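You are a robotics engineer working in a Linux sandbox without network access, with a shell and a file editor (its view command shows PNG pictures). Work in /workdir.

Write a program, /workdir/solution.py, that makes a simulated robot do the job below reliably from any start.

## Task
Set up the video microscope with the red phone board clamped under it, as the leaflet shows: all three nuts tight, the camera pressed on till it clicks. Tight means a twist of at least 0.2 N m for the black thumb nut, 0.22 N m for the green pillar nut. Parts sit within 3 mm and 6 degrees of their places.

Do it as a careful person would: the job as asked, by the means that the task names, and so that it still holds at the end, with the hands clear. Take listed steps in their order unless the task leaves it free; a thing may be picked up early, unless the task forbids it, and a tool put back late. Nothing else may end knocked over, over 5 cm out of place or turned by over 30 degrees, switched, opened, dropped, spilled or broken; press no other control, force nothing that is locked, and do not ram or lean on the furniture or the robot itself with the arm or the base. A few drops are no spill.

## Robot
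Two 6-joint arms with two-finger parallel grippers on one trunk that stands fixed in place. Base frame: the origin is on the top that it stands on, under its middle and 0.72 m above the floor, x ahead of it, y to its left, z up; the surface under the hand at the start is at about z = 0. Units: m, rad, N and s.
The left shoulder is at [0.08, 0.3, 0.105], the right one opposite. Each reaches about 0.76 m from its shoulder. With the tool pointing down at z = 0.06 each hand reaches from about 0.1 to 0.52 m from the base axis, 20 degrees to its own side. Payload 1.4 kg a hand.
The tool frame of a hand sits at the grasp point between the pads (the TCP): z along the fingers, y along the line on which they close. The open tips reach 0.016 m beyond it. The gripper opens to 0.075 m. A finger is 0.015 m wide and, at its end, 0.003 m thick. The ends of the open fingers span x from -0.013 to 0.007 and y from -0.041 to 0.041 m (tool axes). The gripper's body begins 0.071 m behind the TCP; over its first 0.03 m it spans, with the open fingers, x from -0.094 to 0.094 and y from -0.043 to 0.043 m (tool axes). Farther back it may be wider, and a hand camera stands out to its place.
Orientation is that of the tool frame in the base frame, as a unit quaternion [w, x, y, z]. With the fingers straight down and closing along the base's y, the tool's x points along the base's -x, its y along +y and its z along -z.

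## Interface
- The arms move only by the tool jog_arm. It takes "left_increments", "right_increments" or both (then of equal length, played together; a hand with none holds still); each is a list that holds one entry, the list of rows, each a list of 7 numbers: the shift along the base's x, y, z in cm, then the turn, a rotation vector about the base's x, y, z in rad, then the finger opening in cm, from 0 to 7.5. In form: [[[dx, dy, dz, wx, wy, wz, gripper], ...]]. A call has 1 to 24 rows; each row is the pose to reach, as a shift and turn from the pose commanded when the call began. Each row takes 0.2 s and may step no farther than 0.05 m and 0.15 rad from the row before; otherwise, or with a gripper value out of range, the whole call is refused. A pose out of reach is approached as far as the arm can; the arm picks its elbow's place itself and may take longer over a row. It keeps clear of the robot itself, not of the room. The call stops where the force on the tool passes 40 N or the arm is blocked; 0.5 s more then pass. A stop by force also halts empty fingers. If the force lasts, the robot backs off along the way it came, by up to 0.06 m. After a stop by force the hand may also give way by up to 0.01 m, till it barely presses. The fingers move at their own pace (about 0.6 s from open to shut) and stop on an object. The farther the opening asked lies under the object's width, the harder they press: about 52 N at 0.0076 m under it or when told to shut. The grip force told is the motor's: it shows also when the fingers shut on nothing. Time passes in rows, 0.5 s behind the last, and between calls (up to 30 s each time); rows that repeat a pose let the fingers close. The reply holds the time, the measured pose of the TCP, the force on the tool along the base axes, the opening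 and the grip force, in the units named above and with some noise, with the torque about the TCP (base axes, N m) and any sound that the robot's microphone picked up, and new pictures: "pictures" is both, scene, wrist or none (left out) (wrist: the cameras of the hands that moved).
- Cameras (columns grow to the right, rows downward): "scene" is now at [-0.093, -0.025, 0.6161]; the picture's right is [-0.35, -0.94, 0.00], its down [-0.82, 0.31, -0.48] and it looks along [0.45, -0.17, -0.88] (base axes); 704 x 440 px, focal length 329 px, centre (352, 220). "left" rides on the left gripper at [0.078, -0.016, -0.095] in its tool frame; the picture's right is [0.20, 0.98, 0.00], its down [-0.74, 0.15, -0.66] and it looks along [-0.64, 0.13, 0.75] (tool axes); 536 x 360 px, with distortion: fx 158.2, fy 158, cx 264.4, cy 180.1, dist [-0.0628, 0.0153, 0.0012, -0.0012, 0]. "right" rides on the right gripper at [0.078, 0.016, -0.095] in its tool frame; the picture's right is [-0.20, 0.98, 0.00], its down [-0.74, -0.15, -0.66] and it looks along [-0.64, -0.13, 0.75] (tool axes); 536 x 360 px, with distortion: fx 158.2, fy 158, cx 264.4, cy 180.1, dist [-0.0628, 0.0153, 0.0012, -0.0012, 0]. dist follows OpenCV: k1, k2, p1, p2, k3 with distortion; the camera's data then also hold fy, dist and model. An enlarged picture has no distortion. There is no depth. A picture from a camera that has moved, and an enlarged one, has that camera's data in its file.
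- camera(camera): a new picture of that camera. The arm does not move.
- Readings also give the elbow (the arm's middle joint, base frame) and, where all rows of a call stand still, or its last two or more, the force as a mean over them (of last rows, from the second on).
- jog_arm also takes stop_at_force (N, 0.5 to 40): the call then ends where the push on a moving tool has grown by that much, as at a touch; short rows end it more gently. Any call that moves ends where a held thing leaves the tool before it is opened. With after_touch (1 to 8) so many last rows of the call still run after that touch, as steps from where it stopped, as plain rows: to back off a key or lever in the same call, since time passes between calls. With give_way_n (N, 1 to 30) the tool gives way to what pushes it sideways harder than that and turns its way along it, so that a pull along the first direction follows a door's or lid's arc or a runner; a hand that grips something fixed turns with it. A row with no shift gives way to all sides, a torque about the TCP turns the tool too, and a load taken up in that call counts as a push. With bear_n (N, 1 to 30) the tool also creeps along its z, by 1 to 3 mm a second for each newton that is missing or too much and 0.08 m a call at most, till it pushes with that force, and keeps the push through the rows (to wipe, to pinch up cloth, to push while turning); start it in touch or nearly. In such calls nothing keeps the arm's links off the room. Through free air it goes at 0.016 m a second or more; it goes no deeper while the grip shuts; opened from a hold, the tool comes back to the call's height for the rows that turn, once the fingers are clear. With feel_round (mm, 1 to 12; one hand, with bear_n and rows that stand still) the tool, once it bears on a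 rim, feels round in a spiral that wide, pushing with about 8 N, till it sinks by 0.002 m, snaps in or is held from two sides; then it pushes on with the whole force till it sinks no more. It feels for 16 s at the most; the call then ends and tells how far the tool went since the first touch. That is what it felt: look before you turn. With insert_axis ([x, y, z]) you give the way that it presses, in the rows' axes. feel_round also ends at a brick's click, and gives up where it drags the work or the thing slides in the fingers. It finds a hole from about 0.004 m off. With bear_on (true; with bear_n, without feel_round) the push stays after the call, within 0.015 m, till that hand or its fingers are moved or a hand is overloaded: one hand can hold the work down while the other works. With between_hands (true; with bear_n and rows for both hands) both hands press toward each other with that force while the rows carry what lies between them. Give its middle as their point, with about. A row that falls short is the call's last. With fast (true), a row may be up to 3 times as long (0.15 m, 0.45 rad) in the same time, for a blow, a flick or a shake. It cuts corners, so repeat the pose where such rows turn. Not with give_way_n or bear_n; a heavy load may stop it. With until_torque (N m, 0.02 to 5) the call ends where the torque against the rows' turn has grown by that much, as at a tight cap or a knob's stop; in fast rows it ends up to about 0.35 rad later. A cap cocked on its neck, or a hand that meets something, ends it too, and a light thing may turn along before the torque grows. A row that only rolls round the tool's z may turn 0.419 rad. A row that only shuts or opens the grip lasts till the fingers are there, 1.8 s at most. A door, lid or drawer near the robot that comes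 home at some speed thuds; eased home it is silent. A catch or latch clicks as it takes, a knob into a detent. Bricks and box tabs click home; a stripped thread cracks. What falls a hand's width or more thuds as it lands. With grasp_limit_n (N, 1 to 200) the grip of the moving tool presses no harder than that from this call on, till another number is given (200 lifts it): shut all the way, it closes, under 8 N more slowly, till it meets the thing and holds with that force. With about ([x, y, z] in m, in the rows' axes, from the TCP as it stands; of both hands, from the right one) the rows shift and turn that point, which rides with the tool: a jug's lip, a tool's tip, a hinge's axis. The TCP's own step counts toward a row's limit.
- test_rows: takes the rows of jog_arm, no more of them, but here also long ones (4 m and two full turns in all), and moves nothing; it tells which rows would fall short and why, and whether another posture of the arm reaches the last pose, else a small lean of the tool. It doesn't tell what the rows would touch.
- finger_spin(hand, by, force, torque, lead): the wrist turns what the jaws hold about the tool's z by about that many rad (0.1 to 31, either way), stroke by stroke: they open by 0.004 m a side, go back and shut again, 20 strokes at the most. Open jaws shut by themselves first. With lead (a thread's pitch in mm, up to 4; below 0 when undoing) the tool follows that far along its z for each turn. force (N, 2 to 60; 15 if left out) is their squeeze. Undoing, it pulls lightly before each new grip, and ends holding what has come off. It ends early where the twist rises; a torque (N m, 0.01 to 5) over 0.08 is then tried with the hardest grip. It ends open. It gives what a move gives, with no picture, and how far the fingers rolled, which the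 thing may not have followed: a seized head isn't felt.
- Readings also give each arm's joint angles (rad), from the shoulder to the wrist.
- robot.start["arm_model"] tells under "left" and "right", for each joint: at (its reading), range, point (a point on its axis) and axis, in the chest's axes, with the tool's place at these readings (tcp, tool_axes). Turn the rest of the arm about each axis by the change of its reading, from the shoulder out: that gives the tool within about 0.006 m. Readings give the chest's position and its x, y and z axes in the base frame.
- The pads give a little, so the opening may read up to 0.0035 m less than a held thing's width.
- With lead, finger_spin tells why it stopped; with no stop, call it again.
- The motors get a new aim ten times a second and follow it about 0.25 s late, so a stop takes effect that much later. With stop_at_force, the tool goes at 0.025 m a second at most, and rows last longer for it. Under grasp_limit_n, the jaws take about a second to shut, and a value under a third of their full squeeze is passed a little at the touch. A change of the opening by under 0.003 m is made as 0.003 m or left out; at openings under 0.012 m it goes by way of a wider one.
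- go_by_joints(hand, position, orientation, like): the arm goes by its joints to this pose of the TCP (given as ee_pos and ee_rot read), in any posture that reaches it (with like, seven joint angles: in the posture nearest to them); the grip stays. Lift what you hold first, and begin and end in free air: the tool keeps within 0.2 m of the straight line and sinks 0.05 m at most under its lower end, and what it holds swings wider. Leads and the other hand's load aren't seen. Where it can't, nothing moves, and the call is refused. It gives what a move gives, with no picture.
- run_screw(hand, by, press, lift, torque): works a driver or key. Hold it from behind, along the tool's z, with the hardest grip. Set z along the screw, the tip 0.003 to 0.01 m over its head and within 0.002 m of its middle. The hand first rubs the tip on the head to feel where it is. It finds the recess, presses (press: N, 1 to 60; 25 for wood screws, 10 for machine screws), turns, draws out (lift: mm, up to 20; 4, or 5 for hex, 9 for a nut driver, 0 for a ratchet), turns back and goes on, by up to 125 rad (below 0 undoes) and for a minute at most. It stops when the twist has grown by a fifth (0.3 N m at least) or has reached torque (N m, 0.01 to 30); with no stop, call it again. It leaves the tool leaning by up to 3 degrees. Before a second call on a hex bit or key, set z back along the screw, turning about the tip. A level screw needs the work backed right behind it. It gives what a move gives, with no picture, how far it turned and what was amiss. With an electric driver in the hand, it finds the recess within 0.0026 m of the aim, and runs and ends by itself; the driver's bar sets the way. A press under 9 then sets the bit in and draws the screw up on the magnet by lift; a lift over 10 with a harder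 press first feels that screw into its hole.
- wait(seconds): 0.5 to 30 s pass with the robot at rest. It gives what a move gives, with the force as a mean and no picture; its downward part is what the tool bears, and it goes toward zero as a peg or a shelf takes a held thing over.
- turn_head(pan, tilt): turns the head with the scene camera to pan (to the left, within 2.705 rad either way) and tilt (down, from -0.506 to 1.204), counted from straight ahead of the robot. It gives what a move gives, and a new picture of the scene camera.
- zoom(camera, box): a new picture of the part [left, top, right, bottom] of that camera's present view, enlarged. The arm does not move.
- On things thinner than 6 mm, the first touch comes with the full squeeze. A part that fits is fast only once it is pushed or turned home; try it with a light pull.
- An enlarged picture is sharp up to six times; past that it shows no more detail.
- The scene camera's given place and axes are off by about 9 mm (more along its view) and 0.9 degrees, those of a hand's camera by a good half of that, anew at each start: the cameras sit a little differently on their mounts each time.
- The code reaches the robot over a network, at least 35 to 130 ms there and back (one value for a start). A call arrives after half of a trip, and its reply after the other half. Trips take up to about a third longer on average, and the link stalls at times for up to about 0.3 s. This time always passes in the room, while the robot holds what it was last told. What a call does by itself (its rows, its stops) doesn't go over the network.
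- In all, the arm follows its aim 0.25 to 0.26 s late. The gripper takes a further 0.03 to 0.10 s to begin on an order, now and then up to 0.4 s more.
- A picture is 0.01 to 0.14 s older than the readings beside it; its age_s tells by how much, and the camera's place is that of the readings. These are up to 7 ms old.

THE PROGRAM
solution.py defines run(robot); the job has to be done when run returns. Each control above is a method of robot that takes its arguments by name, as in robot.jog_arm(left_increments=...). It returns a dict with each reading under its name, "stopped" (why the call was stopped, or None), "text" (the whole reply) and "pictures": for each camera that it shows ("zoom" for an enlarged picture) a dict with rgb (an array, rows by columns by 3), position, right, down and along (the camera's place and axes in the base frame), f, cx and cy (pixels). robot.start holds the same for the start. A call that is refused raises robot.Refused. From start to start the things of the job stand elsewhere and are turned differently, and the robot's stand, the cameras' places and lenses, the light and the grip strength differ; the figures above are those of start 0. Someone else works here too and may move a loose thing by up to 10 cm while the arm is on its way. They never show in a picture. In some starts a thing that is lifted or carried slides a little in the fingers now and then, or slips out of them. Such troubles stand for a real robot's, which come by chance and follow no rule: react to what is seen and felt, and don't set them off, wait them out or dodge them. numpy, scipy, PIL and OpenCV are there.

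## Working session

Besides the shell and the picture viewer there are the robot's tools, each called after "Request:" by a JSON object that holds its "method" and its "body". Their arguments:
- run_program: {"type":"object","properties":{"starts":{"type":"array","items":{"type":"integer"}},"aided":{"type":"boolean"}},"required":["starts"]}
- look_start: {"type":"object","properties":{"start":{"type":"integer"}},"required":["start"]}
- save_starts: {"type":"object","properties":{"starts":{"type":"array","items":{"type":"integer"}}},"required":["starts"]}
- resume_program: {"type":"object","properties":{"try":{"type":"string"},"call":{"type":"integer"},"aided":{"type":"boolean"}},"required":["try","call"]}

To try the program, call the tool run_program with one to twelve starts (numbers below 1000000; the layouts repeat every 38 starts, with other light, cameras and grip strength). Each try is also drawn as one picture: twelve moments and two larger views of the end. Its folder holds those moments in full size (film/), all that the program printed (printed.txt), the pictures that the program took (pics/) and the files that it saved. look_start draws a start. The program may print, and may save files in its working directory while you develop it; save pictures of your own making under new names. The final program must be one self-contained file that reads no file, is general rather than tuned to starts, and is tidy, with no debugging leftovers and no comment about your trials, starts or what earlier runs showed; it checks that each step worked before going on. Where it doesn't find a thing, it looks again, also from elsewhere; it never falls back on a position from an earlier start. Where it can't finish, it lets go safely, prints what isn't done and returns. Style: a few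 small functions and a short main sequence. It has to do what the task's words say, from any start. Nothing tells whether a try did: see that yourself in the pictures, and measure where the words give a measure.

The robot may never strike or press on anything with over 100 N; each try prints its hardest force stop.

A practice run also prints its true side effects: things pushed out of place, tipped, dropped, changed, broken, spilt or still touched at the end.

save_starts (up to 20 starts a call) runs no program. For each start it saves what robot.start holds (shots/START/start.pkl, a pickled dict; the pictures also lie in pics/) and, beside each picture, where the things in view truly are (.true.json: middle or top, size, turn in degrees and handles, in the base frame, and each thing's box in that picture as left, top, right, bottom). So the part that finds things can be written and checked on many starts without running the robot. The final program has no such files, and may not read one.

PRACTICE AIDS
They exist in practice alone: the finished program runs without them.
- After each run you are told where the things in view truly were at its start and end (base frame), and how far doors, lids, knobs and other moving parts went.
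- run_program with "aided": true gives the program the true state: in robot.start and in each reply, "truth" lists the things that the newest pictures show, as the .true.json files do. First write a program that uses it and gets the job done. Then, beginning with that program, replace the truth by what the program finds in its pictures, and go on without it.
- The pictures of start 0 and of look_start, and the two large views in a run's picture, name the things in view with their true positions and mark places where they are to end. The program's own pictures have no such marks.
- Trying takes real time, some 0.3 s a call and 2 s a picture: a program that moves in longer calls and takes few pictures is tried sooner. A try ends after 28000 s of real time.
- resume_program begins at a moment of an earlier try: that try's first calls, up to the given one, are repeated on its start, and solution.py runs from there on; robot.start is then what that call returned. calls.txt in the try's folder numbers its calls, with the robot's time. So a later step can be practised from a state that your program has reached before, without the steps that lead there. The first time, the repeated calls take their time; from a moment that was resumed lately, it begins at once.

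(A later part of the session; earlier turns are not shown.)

```bash
cd /workdir; wc -l dev/src/*; cat dev/src/00_base.py dev/src/10_solid.py dev/src/15_models.py
```

```text
   101 dev/src/00_base.py
   127 dev/src/10_solid.py
   114 dev/src/15_models.py
   165 dev/src/20_vision.py
   130 dev/src/25_search.py
    49 dev/src/30_kin.py
    87 dev/src/40_belief.py
   257 dev/src/50_arm.py
   226 dev/src/60_bench.py
   305 dev/src/70_plan.py
   152 dev/src/80_survey.py
   262 dev/src/85_skills.py
   111 dev/src/90_main.py
  2086 total
"""Sets up the video microscope as its leaflet shows.

Every part has a small solid model. Its place is found by fitting that model's edges to enlarged pictures, both
where it lies and in the fingers, and it is then steered onto its seat relative to the stand seen in the same view.
Lengths are in mm, angles in rad; poses are 4 x 4 matrices in the base frame.
"""
import math
from contextlib import contextmanager, suppress
from dataclasses import dataclass, replace
from functools import lru_cache
from itertools import product

import cv2
import numpy as np
from scipy import ndimage
from scipy.sparse.csgraph import dijkstra
from scipy.spatial.transform import Rotation

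PI = math.pi
UP = np.array([0.0, 0.0, 1.0])


class Trouble(Exception):
    """A step did not work out."""


class Hopeless(Exception):
    """The job cannot go on."""


# ---------------------------------------------------------------- poses

def rx(a):
    c, s = math.cos(a), math.sin(a)
    return np.array([[1, 0, 0], [0, c, -s], [0, s, c]])


def ry(a):
    c, s = math.cos(a), math.sin(a)
    return np.array([[c, 0, s], [0, 1, 0], [-s, 0, c]])


def rz(a):
    c, s = math.cos(a), math.sin(a)
    return np.array([[c, -s, 0], [s, c, 0], [0, 0, 1]])


def rot(vector):
    return cv2.Rodrigues(np.array(vector, float))[0]


def rotvec(R):
    return Rotation.from_matrix(R).as_rotvec()


def pose(p=(0, 0, 0), R=None):
    T = np.eye(4)
    T[:3, 3] = p
    if R is not None:
        T[:3, :3] = R
    return T


def inv(T):
    return pose(-T[:3, :3].T @ T[:3, 3], T[:3, :3].T)


def apply(T, points):
    return np.asarray(points) @ T[:3, :3].T + T[:3, 3]


def moved(T, d):
    """T shifted by d[:3] and turned about its own origin by d[3:], both in the axes that T is given in."""
    return pose(T[:3, 3] + d[:3], rot(d[3:]) @ T[:3, :3])


def gap(A, B):
    """The move that takes A to B."""
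    return np.r_[B[:3, 3] - A[:3, 3], rotvec(B[:3, :3] @ A[:3, :3].T)]


def lifted(T, height):
    return pose(T[:3, 3] + UP * height, T[:3, :3])


def yaw_of(T):
    return math.atan2(T[1, 0] - T[0, 1], T[0, 0] + T[1, 1])


def norm(v):
    return float(np.linalg.norm(v))


def unit(v):
    return v / np.maximum(np.linalg.norm(v, axis=-1, keepdims=True), 1e-9)


def dots(a, b):
    return np.einsum('...i,...i->...', a, b)


# ---------------------------------------------------------------- solids

def rect(x0, x1, y0, y1, radius=0.0):
    """A rectangle's outline, anticlockwise, with corners of that radius."""
    x0, x1 = sorted((x0, x1))
    y0, y1 = sorted((y0, y1))
    arc = np.linspace(0, PI / 2, 5 if radius > 3 else 4 if radius else 1)
    corners = (x1 - radius, y1 - radius), (x0 + radius, y1 - radius), (x0 + radius, y0 + radius), (x1 - radius, y0 + radius)
    return np.array([(x + radius * math.cos(a + k * PI / 2), y + radius * math.sin(a + k * PI / 2))
                     for k, (x, y) in enumerate(corners) for a in arc])


def square(side, radius=0.0, x=0.0):
    return rect(x - side / 2, x + side / 2, -side / 2, side / 2, radius)


def disc(radius, x=0.0, y=0.0):
    count = 16 if radius < 6 else 32
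    a = np.arange(count) * 2 * PI / count
    return np.c_[np.cos(a), np.sin(a)] * radius * (1 + (PI / count) ** 2 / 3) + (x, y)


class Solid:
    """A convex block between two heights, with holes (outline, floor height) going down from its top."""

    def __init__(self, outline, z0, z1, colour, top=None, holes=(), fillet=0.0, at=None, edges=True, metal=False):
        self.at = np.eye(4) if at is None else at
        self.colour, self.fillet, self.metal, self.rims = np.array(colour, float), fillet, metal, []
        self.corners, self.planes = self.block(outline, outline if top is None else top, z0, z1, 1)
        self.holes = [self.block(hole, hole, floor, z1, -1, floor <= z0)[1] for hole, floor in holes]
        self.middle = (self.corners.max(0) + self.corners.min(0)) / 2
        self.radius = np.linalg.norm(self.corners - self.middle, axis=1).max()
        if not edges:
            self.rims = []

    def block(self, lower, upper, z0, z1, sign, through=True):
        """Corners and planes of the block (sign 1) or of a hole (-1); its edges are added to self.rims."""
        lo, hi = (apply(self.at, np.c_[outline, np.full(len(outline), z)]) for outline, z in ((lower, z0), (upper, z1)))
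        lo_next, hi_next = np.roll(lo, -1, 0), np.roll(hi, -1, 0)
        sides = unit(np.cross(hi_next - lo, hi - lo_next))
        up = np.tile(self.at[:3, 2], (len(lo), 1))
        self.rims.append((hi, hi_next, up, sign * sides))
        if through:
            self.rims.append((lo, lo_next, -up, sign * sides))
        if sign > 0:
            self.rims.append((lo, hi, sides, np.roll(sides, 1, 0)))
        normals = np.r_[sides, up[:1], -up[:1]]
        extra = 0.01 * (sign < 0)
        return np.r_[lo, hi], (normals, np.r_[dots(sides, lo + hi_next) / 2, up[0] @ hi[0] + extra, extra - up[0] @ lo[0]])

    def hit(self, origin, rays):
        """Depth, surface normal and whether that is inside a hole, for rays from one origin."""
        def span(planes):
            normals, offsets = planes
            slope = rays @ normals.T
            t = (offsets - normals @ origin) / np.where(np.abs(slope) < 1e-9, 1e-9, slope)
            enter, leave = np.where(slope < 0, t, -np.inf), np.where(slope >= 0, t, np.inf)
            return enter.max(1), leave.min(1), normals[enter.argmax(1)], normals[leave.argmin(1)]

        near, far, normal, _ = span(self.planes)
        inner = np.zeros(len(rays), bool)
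        for hole in self.holes:
            enter, leave, _, wall = span(hole)
            inside = (enter <= near) & (near < leave)
            near, normal, inner = np.where(inside, leave, near), np.where(inside[:, None], -wall, normal), inner | inside
        return np.where((near < far) & (near > 0), near, np.inf), normal, inner


class Shape:
    """A thing made of solids, with points spread along all their edges."""

    def __init__(self, solids, spacing=1.2):
        self.solids = solids
        self.corners = np.concatenate([s.corners for s in solids])
        self.lo, self.hi = self.corners.min(0), self.corners.max(0)
        self.middle, self.radius = (self.lo + self.hi) / 2, norm(self.hi - self.lo) / 2
        self.centres, self.radii = np.array([s.middle for s in solids]), np.array([s.radius for s in solids])
        self.normals, self.offsets = (np.concatenate(column) for column in zip(*[s.planes for s in solids]))
        self.starts = np.cumsum([0] + [len(s.planes[1]) for s in solids[:-1]])
        rims = [(*rim, np.full(len(rim[0]), s.fillet), np.full(len(rim[0]), s.metal)) for s in solids for rim in s.rims]
        if rims:
            a, b, n1, n2, fillet, metal = (np.concatenate(column) for column in zip(*rims))
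            length = np.linalg.norm(b - a, axis=1)
            count = np.clip(length / spacing + 0.637, 1, 48).astype(int)
            edge = np.repeat(np.arange(len(a)), count)
            share = (np.arange(len(edge)) - np.repeat(np.cumsum(count) - count, count) + 0.5) / count[edge]
            self.points = a[edge] + (b - a)[edge] * share[:, None]
            self.along, self.n1, self.n2 = unit(b - a)[edge], n1[edge], n2[edge]
            self.fillet, self.metal, self.length = fillet[edge], metal[edge], (length / count)[edge]
            self.sketch = self.points[::len(self.points) // 70 + 1]

    def distance(self, points):
        """How far the points are from it at least; its holes count as filled."""
        return np.maximum.reduceat(points @ self.normals.T - self.offsets, self.starts, axis=1).min(1)


class Zone:
    """All within a radius of the stretch from a to b, which lies along an axis."""

    def __init__(self, a, b, radius):
        self.ends, self.radius, self.lo, self.hi = (a, b), radius, np.subtract(a, radius), np.add(b, radius)

    def distance(self, points):
        return np.linalg.norm(points - np.clip(points, *self.ends), axis=1) - self.radius


TABLE_COLOUR = np.array([134.0, 158.0, 149.0])


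def cast(scene, origin, rays):
    """Depth, rough colour and index in the scene (a list of (shape, pose); -1 is the table) that the rays meet."""
    depth, colour = np.full(len(rays), np.inf), np.tile(TABLE_COLOUR, (len(rays), 1))
    owner = np.full(len(rays), -1)
    for index, (shape, T) in enumerate(scene):
        o, d = (origin - T[:3, 3]) @ T[:3, :3], rays @ T[:3, :3]
        toward = shape.centres - o
        near = (d @ toward.T) ** 2 > dots(toward, toward) - shape.radii ** 2
        for k in np.flatnonzero(near.any(0)):
            rows = np.flatnonzero(near[:, k])
            t, normal, inner = shape.solids[k].hit(o, d[rows])
            first = t < depth[rows]
            shade = (0.58 + 0.42 * (normal[first] @ T[2, :3])) * np.where(inner[first], 0.6, 1)
            rows = rows[first]
            depth[rows], colour[rows], owner[rows] = t[first], shape.solids[k].colour * shade[:, None], index
    return depth, colour, owner


# ---------------------------------------------------------------- the kit

WHITE, BLACK, STEEL, GREY = (228, 230, 230), (62, 62, 68), (185, 188, 194), (118, 125, 145)
TEAL, RED, GOLD, ORANGE = (60, 160, 175), (160, 65, 65), (215, 185, 90), (210, 110, 55)
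GREEN, BLUE, YELLOW, BRIGHT = (40, 140, 72), (30, 72, 158), (235, 215, 95), (250, 255, 255)
PILLAR_X, PILLAR_TOP, STUD_Y, STUD_TOP = 83.0, 199.0, 66.0, 46.5


def corner_guides(inner, outer, start, z0, z1, colour):
    """The four L-shaped guides round a seat."""
    legs = (inner[0], outer[0], start[1], outer[1]), (start[0], outer[0], inner[1], outer[1])
    return [Solid(rect(sx * x0, sx * x1, sy * y0, sy * y1), z0, z1, colour, fillet=0.3)
            for sx in (1, -1) for sy in (1, -1) for x0, x1, y0, y1 in legs]


def pin(radius, x, y, z0, z1):
    return Solid(disc(radius, x, y), z0, z1, STEEL, edges=False)


def sleeve(height, colour):
    return Solid(square(30, 2), 0, height, colour, holes=[(square(20.5), 0)], fillet=0.1)


def nut(radius, hub, bore, colour):
    return Shape([Solid(disc(radius), 5, 15, colour, holes=[(disc(bore), 0)], fillet=0.3), Solid(disc(hub), 0, 5, colour)])


def stand_shape():
    """Its origin is on the table under the middle of the board's seat, and x points at the pillar."""
    solids = [Solid(rect(-55, 105, -100, 100, 10), 0, 16, WHITE, fillet=1.5),
              *corner_guides((29.2, 52.7), (31.5, 55.5), (16.5, 40.5), 16, 20.6, BLACK),
              Solid(square(20, 0, PILLAR_X), 16, 172, (235, 238, 242), metal=True),
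              Solid(square(20, 0, PILLAR_X), 172, 177, (200, 203, 210), top=square(14, 0, PILLAR_X), edges=False),
              pin(4, PILLAR_X, 0, 177, PILLAR_TOP)]
    for side in (1, -1):
        solids += [Solid(rect(-10, 10, 57.1 * side, 90 * side), 16, 22.6, BLACK, fillet=0.3),
                   pin(3, 0, STUD_Y * side, 22.6, STUD_TOP), pin(2.5, 0, 83 * side, 22.6, 30)]
    return Shape(solids)


STAND = stand_shape()
CRADLE = Shape([Solid(rect(-28, 28, -52, 52, 3), 0, 5, TEAL, fillet=0.3),
                *corner_guides((20.25, 46.2), (23.4, 49.4), (13.3, 39.2), 5, 7, TEAL)])
BOARD = Shape([Solid(rect(-19.9, 19.9, -46, 46, 1.5), 0, 1.7, RED, fillet=0.2), Solid(rect(-14.3, 15.1, 11.7, 35.5), 1.7, 2.6, STEEL),
               Solid(rect(2.5, 15.2, -12.3, 6.6), 1.7, 2.6, STEEL), Solid(rect(-12.8, 1.4, -30.4, -15.9), 1.7, 2.2, BLACK)])
CLAMP = Shape([Solid(rect(-10, 10, -25, 24), 0, 8, GOLD, holes=[(disc(3.6), 0), (disc(3, 0, 17), 0)], fillet=0.3)])
THUMB_NUT, PILLAR_NUT = nut(13.1, 8, 3.3, BLACK), nut(17.1, 11, 4.3, GREEN)
LONG_SPACER, SHORT_SPACER = Shape([sleeve(55, BLACK)]), Shape([sleeve(20, ORANGE)])
WASHER = Shape([Solid(disc(16), 0, 5, (195, 198, 208), holes=[(disc(4.6), 0)], fillet=0.3)])
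LAMP = Shape([sleeve(22, WHITE), Solid(rect(-56, -15, -8, 8), 0, 12, WHITE, fillet=0.8),
              Solid(disc(29, -PILLAR_X), 0, 16, WHITE, holes=[(disc(18.9, -PILLAR_X), 0)], fillet=0.5),
              Solid(disc(26.9, -PILLAR_X), 16, 16.2, YELLOW, holes=[(disc(20.9, -PILLAR_X), 16)])])
FOCUS_ARM = Shape([sleeve(40, GREY), Solid(rect(-42, -15, -13, 13), 0, 40, GREY, fillet=1.5),
                   Solid(rect(-60, -42, -9, 9), 0, 18, GREY, fillet=0.5),
                   Solid(disc(26, -PILLAR_X), 0, 18, GREY, holes=[(disc(18.4, -PILLAR_X), 0)], fillet=0.1),
                   Solid(disc(12), -25, 25, BLACK, at=pose((-29, 0, 22), rx(PI / 2)))])
BRACKET = Shape([sleeve(24, BLACK), Solid(rect(-8, 8, -26, -15), 0, 24, BLACK, fillet=0.5),
                 Solid(rect(-10.4, 10.4, -143, -26), 0, 24, BLACK, holes=[(rect(-7.6, 7.6, -140, -28.6), 5)], fillet=0.3)])
LENS = Shape([Solid(disc(18), 0, 35, BLACK), Solid(disc(22), 35, 66.8, BLACK), Solid(disc(22), 66.8, 69.4, BRIGHT),
              Solid(disc(22), 69.4, 75.5, BLACK, fillet=0.3), Solid(disc(12.4), 75.5, 84, BLACK),
              Solid(disc(12.4), 84, 86, STEEL, top=disc(9.7)), Solid(disc(9), 86, 86.1, (45, 55, 125))])
CAMERA = Shape([Solid(disc(22), 0, 26.1, BLUE), Solid(disc(22), 26.1, 27.6, BRIGHT), Solid(disc(22), 27.6, 36, BLUE),
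                Solid(disc(22), 36, 40, BLUE, top=disc(19)), Solid(disc(12), 40, 40.1, (80, 80, 88))])
MONITOR = Shape([Solid(rect(-7, 7, -55, 55), 0, 78, WHITE, fillet=2), Solid(rect(-7.2, -7, -48.8, 48.8), 23.9, 73.7, (55, 65, 62))])
BLOCK = Shape([Solid(rect(-13, 13, -42, 42, 3), 0, 8, BLACK, fillet=0.5)])
HOLDER = Shape([Solid(rect(-18, 18, -40, 40, 2), 0, 4, BLACK, fillet=0.4),
                *[Solid(rect(7.7 * side, 11 * side, -35, 35), 4, 17, BLACK, fillet=0.4) for side in (1, -1)]])


# ---------------------------------------------------------------- the robot's own shape

FINGER = np.array([[-62, -95, 3.5, 30], [-45, -59.5, 3, 21.9], [-10.9, -27.8, 0.4, 7.8], [16, -5.3, 0, 3.2]])
FINGER_EDGE, TIP = 7.0, 16.0        # FINGER's rows: z, least x, inner and outer face; its other edge is straight


@lru_cache(maxsize=64)
def fingers(opening, grown=0.0):
    """The two fingers in the tool frame."""
    solids = []
    for side in (1, -1):
        levels = [rect(x - grown, FINGER_EDGE + grown, side * (opening / 2 + inner), side * (opening / 2 + outer + grown))
                  for _, x, inner, outer in FINGER]
        solids += [Solid(levels[k], FINGER[k, 0], FINGER[k + 1, 0] + grown * (k == 2), (50, 50, 54), top=levels[k + 1],
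                         fillet=0.8, edges=k > 0 and not grown) for k in range(3)]
    return Shape(solids)


def bar(radius, z0, z1, x=0.0, y=0.0, at=None):
    return Solid(square(2 * radius, radius / 2) + (x, y), z0, z1, BLACK, at=at, edges=False)


PALM = Shape([Solid(rect(-99, 9, -48, 48), -112, -60, BLACK, edges=False), bar(33, -170, -112, -44), bar(44, -255, -165, -44),
              Solid(rect(9, 100, -28, 28), -122, -97, BLACK, edges=False)])
UPPER_LINK, FORE_LINK = Shape([bar(36, -32, 190), bar(50, 190, 305)]), Shape([bar(36, -25, 285, -55)])
FOOT = Shape([bar(40, 0, 135), Solid(rect(-37, 37, -101, 101), 0, 8, BLACK, edges=False)])
FOOT_ZONE, COLUMN_ZONE = Zone((0, -68, 42), (0, 68, 42), 42), Zone((0, 0, 60), (0, 0, 100), 58)    # the robot keeps out of these
MAST = Shape([bar(54, 0, 15), bar(38, 15, 70), bar(24, 50, 560, at=pose(R=ry(-0.31)))]), pose((14, 0, 0))


@lru_cache(maxsize=64)
def hand_balls(opening, camera_y):
    """Balls (x, y, z, radius) that fill the gripper and its camera, in the tool frame."""
    balls = []
    for z in (14.4, 9, 2, -6, -15, -25, -37, -50):
        x, inner, outer = (np.interp(z, FINGER[:, 0], FINGER[:, k]) for k in (1, 2, 3))
        r = (outer - inner) / 2
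        balls += [(u, side * (opening / 2 + inner + r), z, r) for side in (1, -1)
                  for u in np.linspace(x + r, FINGER_EDGE - r, 3 if z > 0 else 5)]
    balls += [(x, y, -77, 15) for x in np.linspace(-82, -8, 5) for y in (-30, -10, 10, 30)]
    balls += [(x, side * (opening / 2 + 16), -64, 12) for x in (-83, -44, -5) for side in (1, -1)]
    balls += [(-44, 0, -112, 32), (-44, 0, -145, 32), (-82, 0, -102, 14), (-44, 0, -180, 44)]
    return np.array(balls + [(79, camera_y, -97, 13), (92, camera_y, -117, 13), (58, camera_y / 2, -110, 14), (26, 0, -110, 14)])
```

```bash
cd /workdir; cat dev/src/20_vision.py dev/src/25_search.py
```

```text
# ---------------------------------------------------------------- fitting models to pictures

def told_pose(picture):
    """Where the robot says that the picture was taken from."""
    return pose(1000 * np.array(picture['position']), rot(rotvec(np.array([picture['right'], picture['down'], picture['along']]).T)))


class View:
    """An undistorted picture and the pose T of its camera."""

    def __init__(self, picture, T=None):
        self.f, self.centre = picture['f'], np.array([picture['cx'], picture['cy']]) - 0.5
        self.told = told_pose(picture)
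        self.T = self.told if T is None else T
        self.rgb, self.size = picture['rgb'], np.array(picture['rgb'].shape[1::-1])

    def project(self, points):
        v = (points - self.T[:3, 3]) @ self.T[:3, :3]
        return self.f * v[..., :2] / np.maximum(v[..., 2:], 1e-3) + self.centre

    def rays(self, pixels):
        v = (np.asarray(pixels, float) - self.centre) / self.f
        return unit(np.concatenate([v, np.ones_like(v[..., :1])], -1)) @ self.T[:3, :3].T

    def on_level(self, pixels, z):
        rays = self.rays(pixels)
        return self.T[:3, 3] + rays * (z - self.T[2, 3]) / np.minimum(rays[..., 2:], -1e-3)

    def scale(self, point):
        """Pixels per mm at that point."""
        return self.f / max((point - self.T[:3, 3]) @ self.T[:3, 2], 20.0)

    def inside(self, pixels, margin=3):
        return ((pixels > margin) & (pixels < self.size - 1 - margin)).all(-1)

    def colours(self, pixels, blur=0.7):
        """The blurred picture's colours at a table of pixels."""
        at = np.clip(pixels, 0, self.size - 1)
        lo, hi = np.maximum(at.min((0, 1)) - 3 * blur - 2, 0).astype(int), (at.max((0, 1)) + 3 * blur + 3).astype(int)
        crop = cv2.GaussianBlur(self.rgb[lo[1]:hi[1], lo[0]:hi[0]].astype(np.float32), (0, 0), blur)
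        return cv2.remap(crop, (at - lo).astype(np.float32), None, cv2.INTER_LINEAR, borderMode=cv2.BORDER_REPLICATE)


class Edges:
    """Those edge points of a shape at pose T that the view should show, and the change of colour across each."""

    def __init__(self, view, shape, T, others=(), most=420):
        eye = apply(inv(T), view.T[:3, 3])
        sight = unit(shape.points - eye)
        front1, front2 = dots(sight, shape.n1) < 0, dots(sight, shape.n2) < 0
        outline = front1 != front2
        clear = (shape.points[:, 2] > 0.2) | (T[2, 3] > 9.5)        # a contact shadow blurs the foot of what rests
        rows = np.flatnonzero(clear & (outline | (front1 & (dots(shape.n1, shape.n2) < 0.85))))
        rows = rows[view.inside(view.project(apply(T, shape.points[rows])), 4)]
        reach = np.cumsum(shape.length[rows] * np.linalg.norm(np.cross(shape.along[rows], sight[rows]), axis=1))
        step = max(3.0 / view.scale(apply(T, shape.middle)), reach[-1] / (2 * most) if len(rows) else 0)
        rows = rows[np.diff(reach // step, prepend=0) > 0]
        both = shape.n1[rows] + shape.n2[rows]
        grazed = unit(np.cross(shape.along[rows], sight[rows]))
        grazed = np.where(outline[rows, None], grazed * np.sign(dots(grazed, both))[:, None], unit(both))
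        rounding = shape.fillet[rows, None] * (grazed - both / (1 + dots(shape.n1[rows], shape.n2[rows]))[:, None])
        sharp = apply(T, shape.points[rows])
        pixels = view.project(sharp)
        tangent = unit(view.project(sharp + 0.1 * shape.along[rows] @ T[:3, :3].T) - pixels)
        normal = tangent[:, ::-1] * (1, -1)
        rays = view.rays(np.concatenate([pixels, pixels + 1.6 * normal, pixels - 1.6 * normal]))
        depth, colour, owner = (a.reshape(3, len(rows), *a.shape[1:]) for a in cast([(shape, T), *others], view.T[:3, 3], rays))
        distance = np.linalg.norm(sharp - view.T[:3, 3], axis=1)
        hidden = (depth[0] < distance - 0.6) | ((owner[1:] > 0) & (depth[1:] < distance - 3)).any(0)
        change = colour[1] - colour[2]
        plain = shape.metal[rows] | (np.linalg.norm(change, axis=1) > 0.16 * colour[1:].mean((0, 2)) + 8)
        keep = ~hidden & plain & (owner[1:] == 0).any(0)
        self.view, self.rows, self.normal, self.change = view, rows[keep], normal[keep], change[keep]
        self.local, self.metal = (shape.points[rows] + rounding)[keep], shape.metal[rows[keep]]

    def match(self, steps):
        """How far these steps of colour across the edges go the expected way; on bare metal any way will do."""
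        along = np.maximum(dots(steps, unit(self.change)[:, None]), 0)
        return np.where(self.metal[:, None], np.linalg.norm(steps, axis=2), along)

    def jacobian(self, T):
        """Pixels of the points, and how they shift across their edges as T is moved."""
        view, points = self.view, apply(T, self.local)
        v = (points - view.T[:3, 3]) @ view.T[:3, :3]
        slope = np.c_[self.normal, -dots(self.normal, v[:, :2]) / v[:, 2]] * view.f / v[:, 2:] @ view.T[:3, :3].T
        return view.project(points), np.c_[slope, np.cross(points - T[:3, 3], slope)]

    def response(self, pixels, half, blur):
        """How much the picture looks like the expected edge at pixels (points x places x 2); may exceed 1."""
        across = half * self.normal[:, None]
        a, b = self.view.colours(pixels + across, blur), self.view.colours(pixels - across, blur)
        return self.match(a - b) ** 2 / (np.linalg.norm(a - b, axis=2) + 1e-3) / (6 + 0.075 * (a + b).mean(2))

    def peaks(self, T, reach):
        """Offsets across each edge at which the picture has an edge like it, and their weights."""
        pixels, _ = self.jacobian(T)
        steps = np.arange(-reach, reach + 1.0)
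        line = pixels[:, None] + steps[None, :, None] * self.normal[:, None]
        sideways = (self.normal[:, ::-1] * (1.5, -1.5))[:, None]
        profile = sum(np.split(self.view.colours(np.concatenate([line - sideways, line, line + sideways])), 3)) / 3
        slope = profile[:, 2:] - profile[:, :-2]
        along = self.match(slope)
        left, mid, right = along[:, :-2], along[:, 1:-1], along[:, 2:]
        strength = mid ** 2 / (np.linalg.norm(slope[:, 1:-1], axis=2) + 1e-3) / (5 + 0.1 * profile[:, 2:-2].mean(2))
        weight = np.where((mid >= left) & (mid > right), strength ** 2 / (1 + strength ** 2), 0)
        offset = steps[2:-2] + np.clip((right - left) / (2 * (2 * mid - left - right) + 1e-6), -0.5, 0.5)
        best = np.argsort(-weight, axis=1)[:, :5]
        return pixels, np.take_along_axis(offset, best, 1), np.take_along_axis(weight, best, 1)


@dataclass
class Fit:
    T: np.ndarray
    score: float = 0.0                                      # share of the expected edges that were found
    count: int = 0                                          # edge points in sight
    middle: np.ndarray = None                               # where those lie
    info: np.ndarray = None                                 # inverse covariance from the picture
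    pull: np.ndarray = None                                 # info times the move that the picture alone asks for


def search_near(view, shape, T, cov, others):
    """The best pose on a grid over what cov allows round T, and the grid's step in pixels."""
    edges = Edges(view, shape, T, others, most=45)
    if len(edges.local) < 6:
        return T, 0.0
    root = np.linalg.cholesky(cov)
    _, sizes, ways = np.linalg.svd(edges.jacobian(T)[1] @ root / math.sqrt(len(edges.local)), full_matrices=False)
    step = 2.5
    while np.prod(2 * np.round(3.2 * sizes / step) + 1) > 4000:
        step *= 1.2
    grid = np.meshgrid(*[np.arange(-n, n + 1) * step / max(size, 1e-6) for size in sizes for n in [round(3.2 * size / step)]])
    grid = np.stack(grid, -1).reshape(-1, 6)
    moves, points = grid @ ways @ root.T, apply(T, edges.local)[:, None]
    response = edges.response(view.project(points + moves[:, :3] + np.cross(moves[:, 3:], points - T[:3, 3])), 0.7 * step, round(step) / 2)
    best = np.argmax((response ** 2 / (1 + response ** 2)).mean(0) - 0.006 * dots(grid, grid))
    return moved(T, moves[best]), step


def refine(view, shape, T, prior, cov, others=(), reaches=(10, 5)):
    """Moves T till the shape's edges lie on those of the picture; prior and cov tell what was known before."""
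    stiffness = np.linalg.inv(cov)
    for reach in reaches:
        edges = Edges(view, shape, T, others)
        if len(edges.local) < 6:
            return Fit(T)
        (_, offset, weight), J, move = edges.peaks(T, reach + 2), edges.jacobian(T)[1], np.zeros(6)
        noise = (0.3 ** 2 + (0.08 * view.scale(apply(T, edges.local.mean(0)))) ** 2) * max(1, len(J) / 25)
        for sigma in np.geomspace(max(reach / 2.5, 1.2), 0.9, 7):
            miss = offset - (J @ move)[:, None]
            like = weight * np.exp(-0.5 * (miss / sigma) ** 2)
            share = like / (like.sum(1, keepdims=True) + 0.12) / (noise * sigma)
            info, pull = (J.T * share.sum(1)) @ J, J.T @ (share * miss).sum(1)
            step = np.linalg.solve(info + stiffness, pull + stiffness @ (gap(T, prior) - move))
            move += step
        T = moved(T, move)
    support = np.minimum((weight * np.exp(-0.5 * (miss / 1.3) ** 2)).max(1) / 0.6, 1)
    return Fit(T, float(support.mean()), len(support), apply(T, edges.local.mean(0)), info, pull - info @ step)


def locate(view, shape, T, cov, others):
    """Fits the shape to the picture, wherever cov allows it to be round T."""
    start, step = search_near(view, shape, T, cov, others)
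    return refine(view, shape, start, T, cov, others, (round(2 * step) + 2, 5))


# ---------------------------------------------------------------- finding things by colour and outline

def tones(rgb):
    """Colours as two ratios and a brightness, all logarithmic."""
    v = np.log(np.asarray(rgb, np.float32) + 15)
    return np.stack([v[..., 0] - v[..., 1], v[..., 2] - v[..., 1], v.max(-1)], -1)


def likeness(seen, expected):
    """How well tones agree, from 0 to 1; shade and shine change a colour's depth more than its hue."""
    d, depth = seen - expected, np.hypot(expected[..., 0], expected[..., 1])
    width = 0.085 + 0.07 * (expected[..., 2] < 4.35)
    deeper = dots(d[..., :2], unit(expected[..., :2])) ** 2
    hue = (dots(d[..., :2], d[..., :2]) - deeper) / (width + 0.17 * depth) ** 2
    return np.exp(-0.5 * (hue + deeper / (width + 0.36 * depth) ** 2 + (d[..., 2] / 0.5) ** 2))


def is_mat(seen):
    d = seen - tones(TABLE_COLOUR)
    return (np.hypot(d[..., 0], d[..., 1]) < 0.075) & (d[..., 2] > -0.9) & (d[..., 2] < 0.4)


TABLE_GRID = np.array([(x, y, 0.0) for x in range(-60, 760, 20) for y in range(-900, 700, 20)])


class Survey:
    """A wide view of the table, and which of its pixels show the bare mat, the robot, or a thing already found."""

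    def __init__(self, camera, view, robot_bodies):
        self.camera, self.view, self.bodies = camera, view, robot_bodies
        self.robot = np.zeros(view.rgb.shape[:2], bool)
        for shape, T in robot_bodies:
            for solid in shape.solids:
                self.robot |= self.outline(solid, T, 3)
        colours = self.lookup(view.rgb, view.project(TABLE_GRID[view.inside(view.project(TABLE_GRID))]))
        mat = TABLE_COLOUR
        for width in (0.09, 0.06, 0.04):
            alike = colours[np.hypot(*(tones(colours) - tones(mat))[:, :2].T) < width]
            mat = np.median(alike, axis=0) if len(alike) else mat
        self.rgb = cv2.transform(cv2.GaussianBlur(view.rgb, (0, 0), 1.0), np.diag(TABLE_COLOUR / mat))
        self.mat = np.concatenate([is_mat(tones(rows)) for rows in np.array_split(self.rgb, 12)])
        self.explained, self.covered = self.robot.copy(), np.zeros_like(self.robot)

    def outline(self, solid, T, margin):
        mask, corners = np.zeros(self.robot.shape, np.uint8), apply(T, solid.corners)
        corners = corners[(corners - self.view.T[:3, 3]) @ self.view.T[:3, 2] > 15]
        if len(corners):
            hull = cv2.convexHull(np.clip(self.view.project(corners), -20000, 20000).astype(np.int32))
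            cv2.fillConvexPoly(mask, hull, 1)
            cv2.polylines(mask, [hull], True, 1, int(2 * margin * self.view.scale(corners.mean(0))) + 1)
        return mask > 0

    def explain(self, shape, T):
        for solid in shape.solids:
            mask = self.outline(solid, T, 4)
            self.covered |= mask
            self.explained[mask] |= likeness(tones(self.rgb[mask]), tones(0.85 * solid.colour)) > 0.1

    def lookup(self, image, pixels):
        at = np.clip(np.round(pixels).astype(int), 0, self.view.size - 1)
        return image[at[..., 1], at[..., 0]]

    def candidates(self, shape, rest, turns, most):
        """Places where the shape's colours fill the space over its footprint and the mat lies round it, the likeliest first."""
        middle, cells = apply(rest, shape.middle), int(1.3 * shape.radius / 3) + 4
        patch = np.stack(np.meshgrid(*[3.0 * np.arange(-cells, cells + 1)] * 2, [-3000]), -1).reshape(-1, 3)
        depth = cast([(shape, rest)], middle + 3000 * UP, unit(patch))[0].reshape(2 * cells + 1, -1)
        footprint = np.isfinite(depth)
        height = np.median(shape.middle[2] + 3000 - depth[footprint])
        grid = np.stack(np.meshgrid(np.arange(-80, 800, 3.0), np.arange(-950, 750, 3.0), rest[2, 3]), -1)[:, :, 0]
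        colours = {tuple(solid.colour) for solid in shape.solids if solid.radius > 0.3 * shape.radius} - {BRIGHT}
        like, mat, sighted = np.ones(grid.shape[:2], np.float32), np.zeros(grid.shape[:2], np.float32), False
        for share in (0.2, 0.5, 0.85) if height > 12 else (0.7,):
            pixels = self.view.project(grid + UP * share * height)
            seen, bare = tones(self.lookup(self.rgb, pixels)), self.lookup(self.mat, pixels)
            known = ~self.lookup(self.explained, pixels) & self.view.inside(pixels)
            alike = np.max([likeness(seen, tones(0.85 * np.array(colour))) for colour in colours], 0)
            like = np.where(known, np.minimum(like, ndimage.grey_closing(2 * alike * ~bare, 3)), like)
            mat, sighted = np.maximum(mat, np.where(known, bare, 0.4)), sighted | known
        away = 3 * ndimage.distance_transform_edt(~footprint) - 0.2 * height
        strength = np.zeros(like.shape)
        for turn in turns:
            inner, rim = (ndimage.rotate(mask / mask.sum(), -math.degrees(turn), reshape=False, order=1) for mask in (footprint, (away > 2) & (away < 11)))
            filled, unseen = cv2.filter2D(like * sighted, -1, inner), cv2.filter2D(np.float32(~sighted), -1, inner)
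            filled += np.minimum(0.4 * unseen, filled) - 0.7 * cv2.filter2D(like * sighted, -1, rim)
            strength = np.maximum(strength, filled * np.minimum(1.6 * cv2.filter2D(mat, -1, rim), 1))
        peaks = (strength == ndimage.maximum_filter(strength, int(shape.radius / 3) + 3)) & (strength > max(0.05, 0.3 * strength.max()))
        return grid[peaks][np.argsort(-strength[peaks])[:most]]

    def agreement(self, shape, T, shifts):
        """How much the picture looks like the shape at T, for each of these level shifts."""
        view, middle = self.view, apply(T, shape.middle)
        corners, rim = view.project(apply(T, shape.corners)), 5 * view.scale(middle)
        lo, hi = corners.min(0) - rim, corners.max(0) + rim
        step = math.sqrt(np.prod(hi - lo) / 400)
        pixels = np.stack(np.meshgrid(np.arange(lo[0], hi[0], step), np.arange(lo[1], hi[1], step)), -1)
        _, colour, owner = cast([(shape, T)], view.T[:3, 3], view.rays(pixels.reshape(-1, 2)))
        inside = (owner == 0).reshape(pixels.shape[:2])
        distance, nearest = ndimage.distance_transform_edt(~inside, return_indices=True)
        used = distance <= max(rim / step, 1)
        expected, inside = tones(colour).reshape(*inside.shape, 3)[nearest[0], nearest[1]][used], inside[used]
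        at = pixels[used] + (view.project(middle + shifts) - view.project(middle))[:, None]
        like = likeness(tones(self.lookup(self.rgb, at)), expected) * ~self.lookup(self.mat, at)
        like = np.where(self.lookup(self.explained, at) | ~view.inside(at, 0), 0.25, like)
        return like[:, inside].mean(1) - 0.7 * like[:, ~inside].mean(1)

    def find(self, shape, rest, symmetry, others, most=6):
        """The best fit of a shape that lies as rest says, turned any way, with its merit."""
        reach = np.linspace(-1, 1, 9) * max(0.22 * shape.radius, 6)
        shifts = np.array([(x, y, 0) for x in reach for y in reach])
        turns = np.arange(0, 2 * PI / symmetry - 0.01, min(11 / shape.radius, 0.26))
        guesses = []
        for place in self.candidates(shape, rest, turns, most):
            for turn in turns:
                T = pose(R=rz(turn)) @ rest
                T[:2, 3] += (place - apply(T, shape.middle))[:2]
                agreement = self.agreement(shape, T, shifts)
                guesses.append((agreement.max(), pose(shifts[agreement.argmax()]) @ T))
        best, tried = (0.0, None), []
        for _, T in sorted(guesses, key=lambda guess: -guess[0]):
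            if len(tried) < 6 and all(norm(gap(T, U) * (1, 1, 1, 0, 0, 30)) > 14 for U in tried):
                tried.append(T)
                T = pose(shifts[self.agreement(shape, T, shifts).argmax()]) @ T
                doubt = max(2.5, 0.04 * shape.radius)
                fit = locate(self.view, shape, T, spread((doubt, doubt, 2), (0.012, 0.012, 0.07 if len(turns) > 1 else 0.001)), others)
                merit = fit.score * self.agreement(shape, fit.T, np.zeros((1, 3)))[0] * (fit.count > 12)
                best = max(best, (merit, fit), key=lambda found: found[0])
        return best
```

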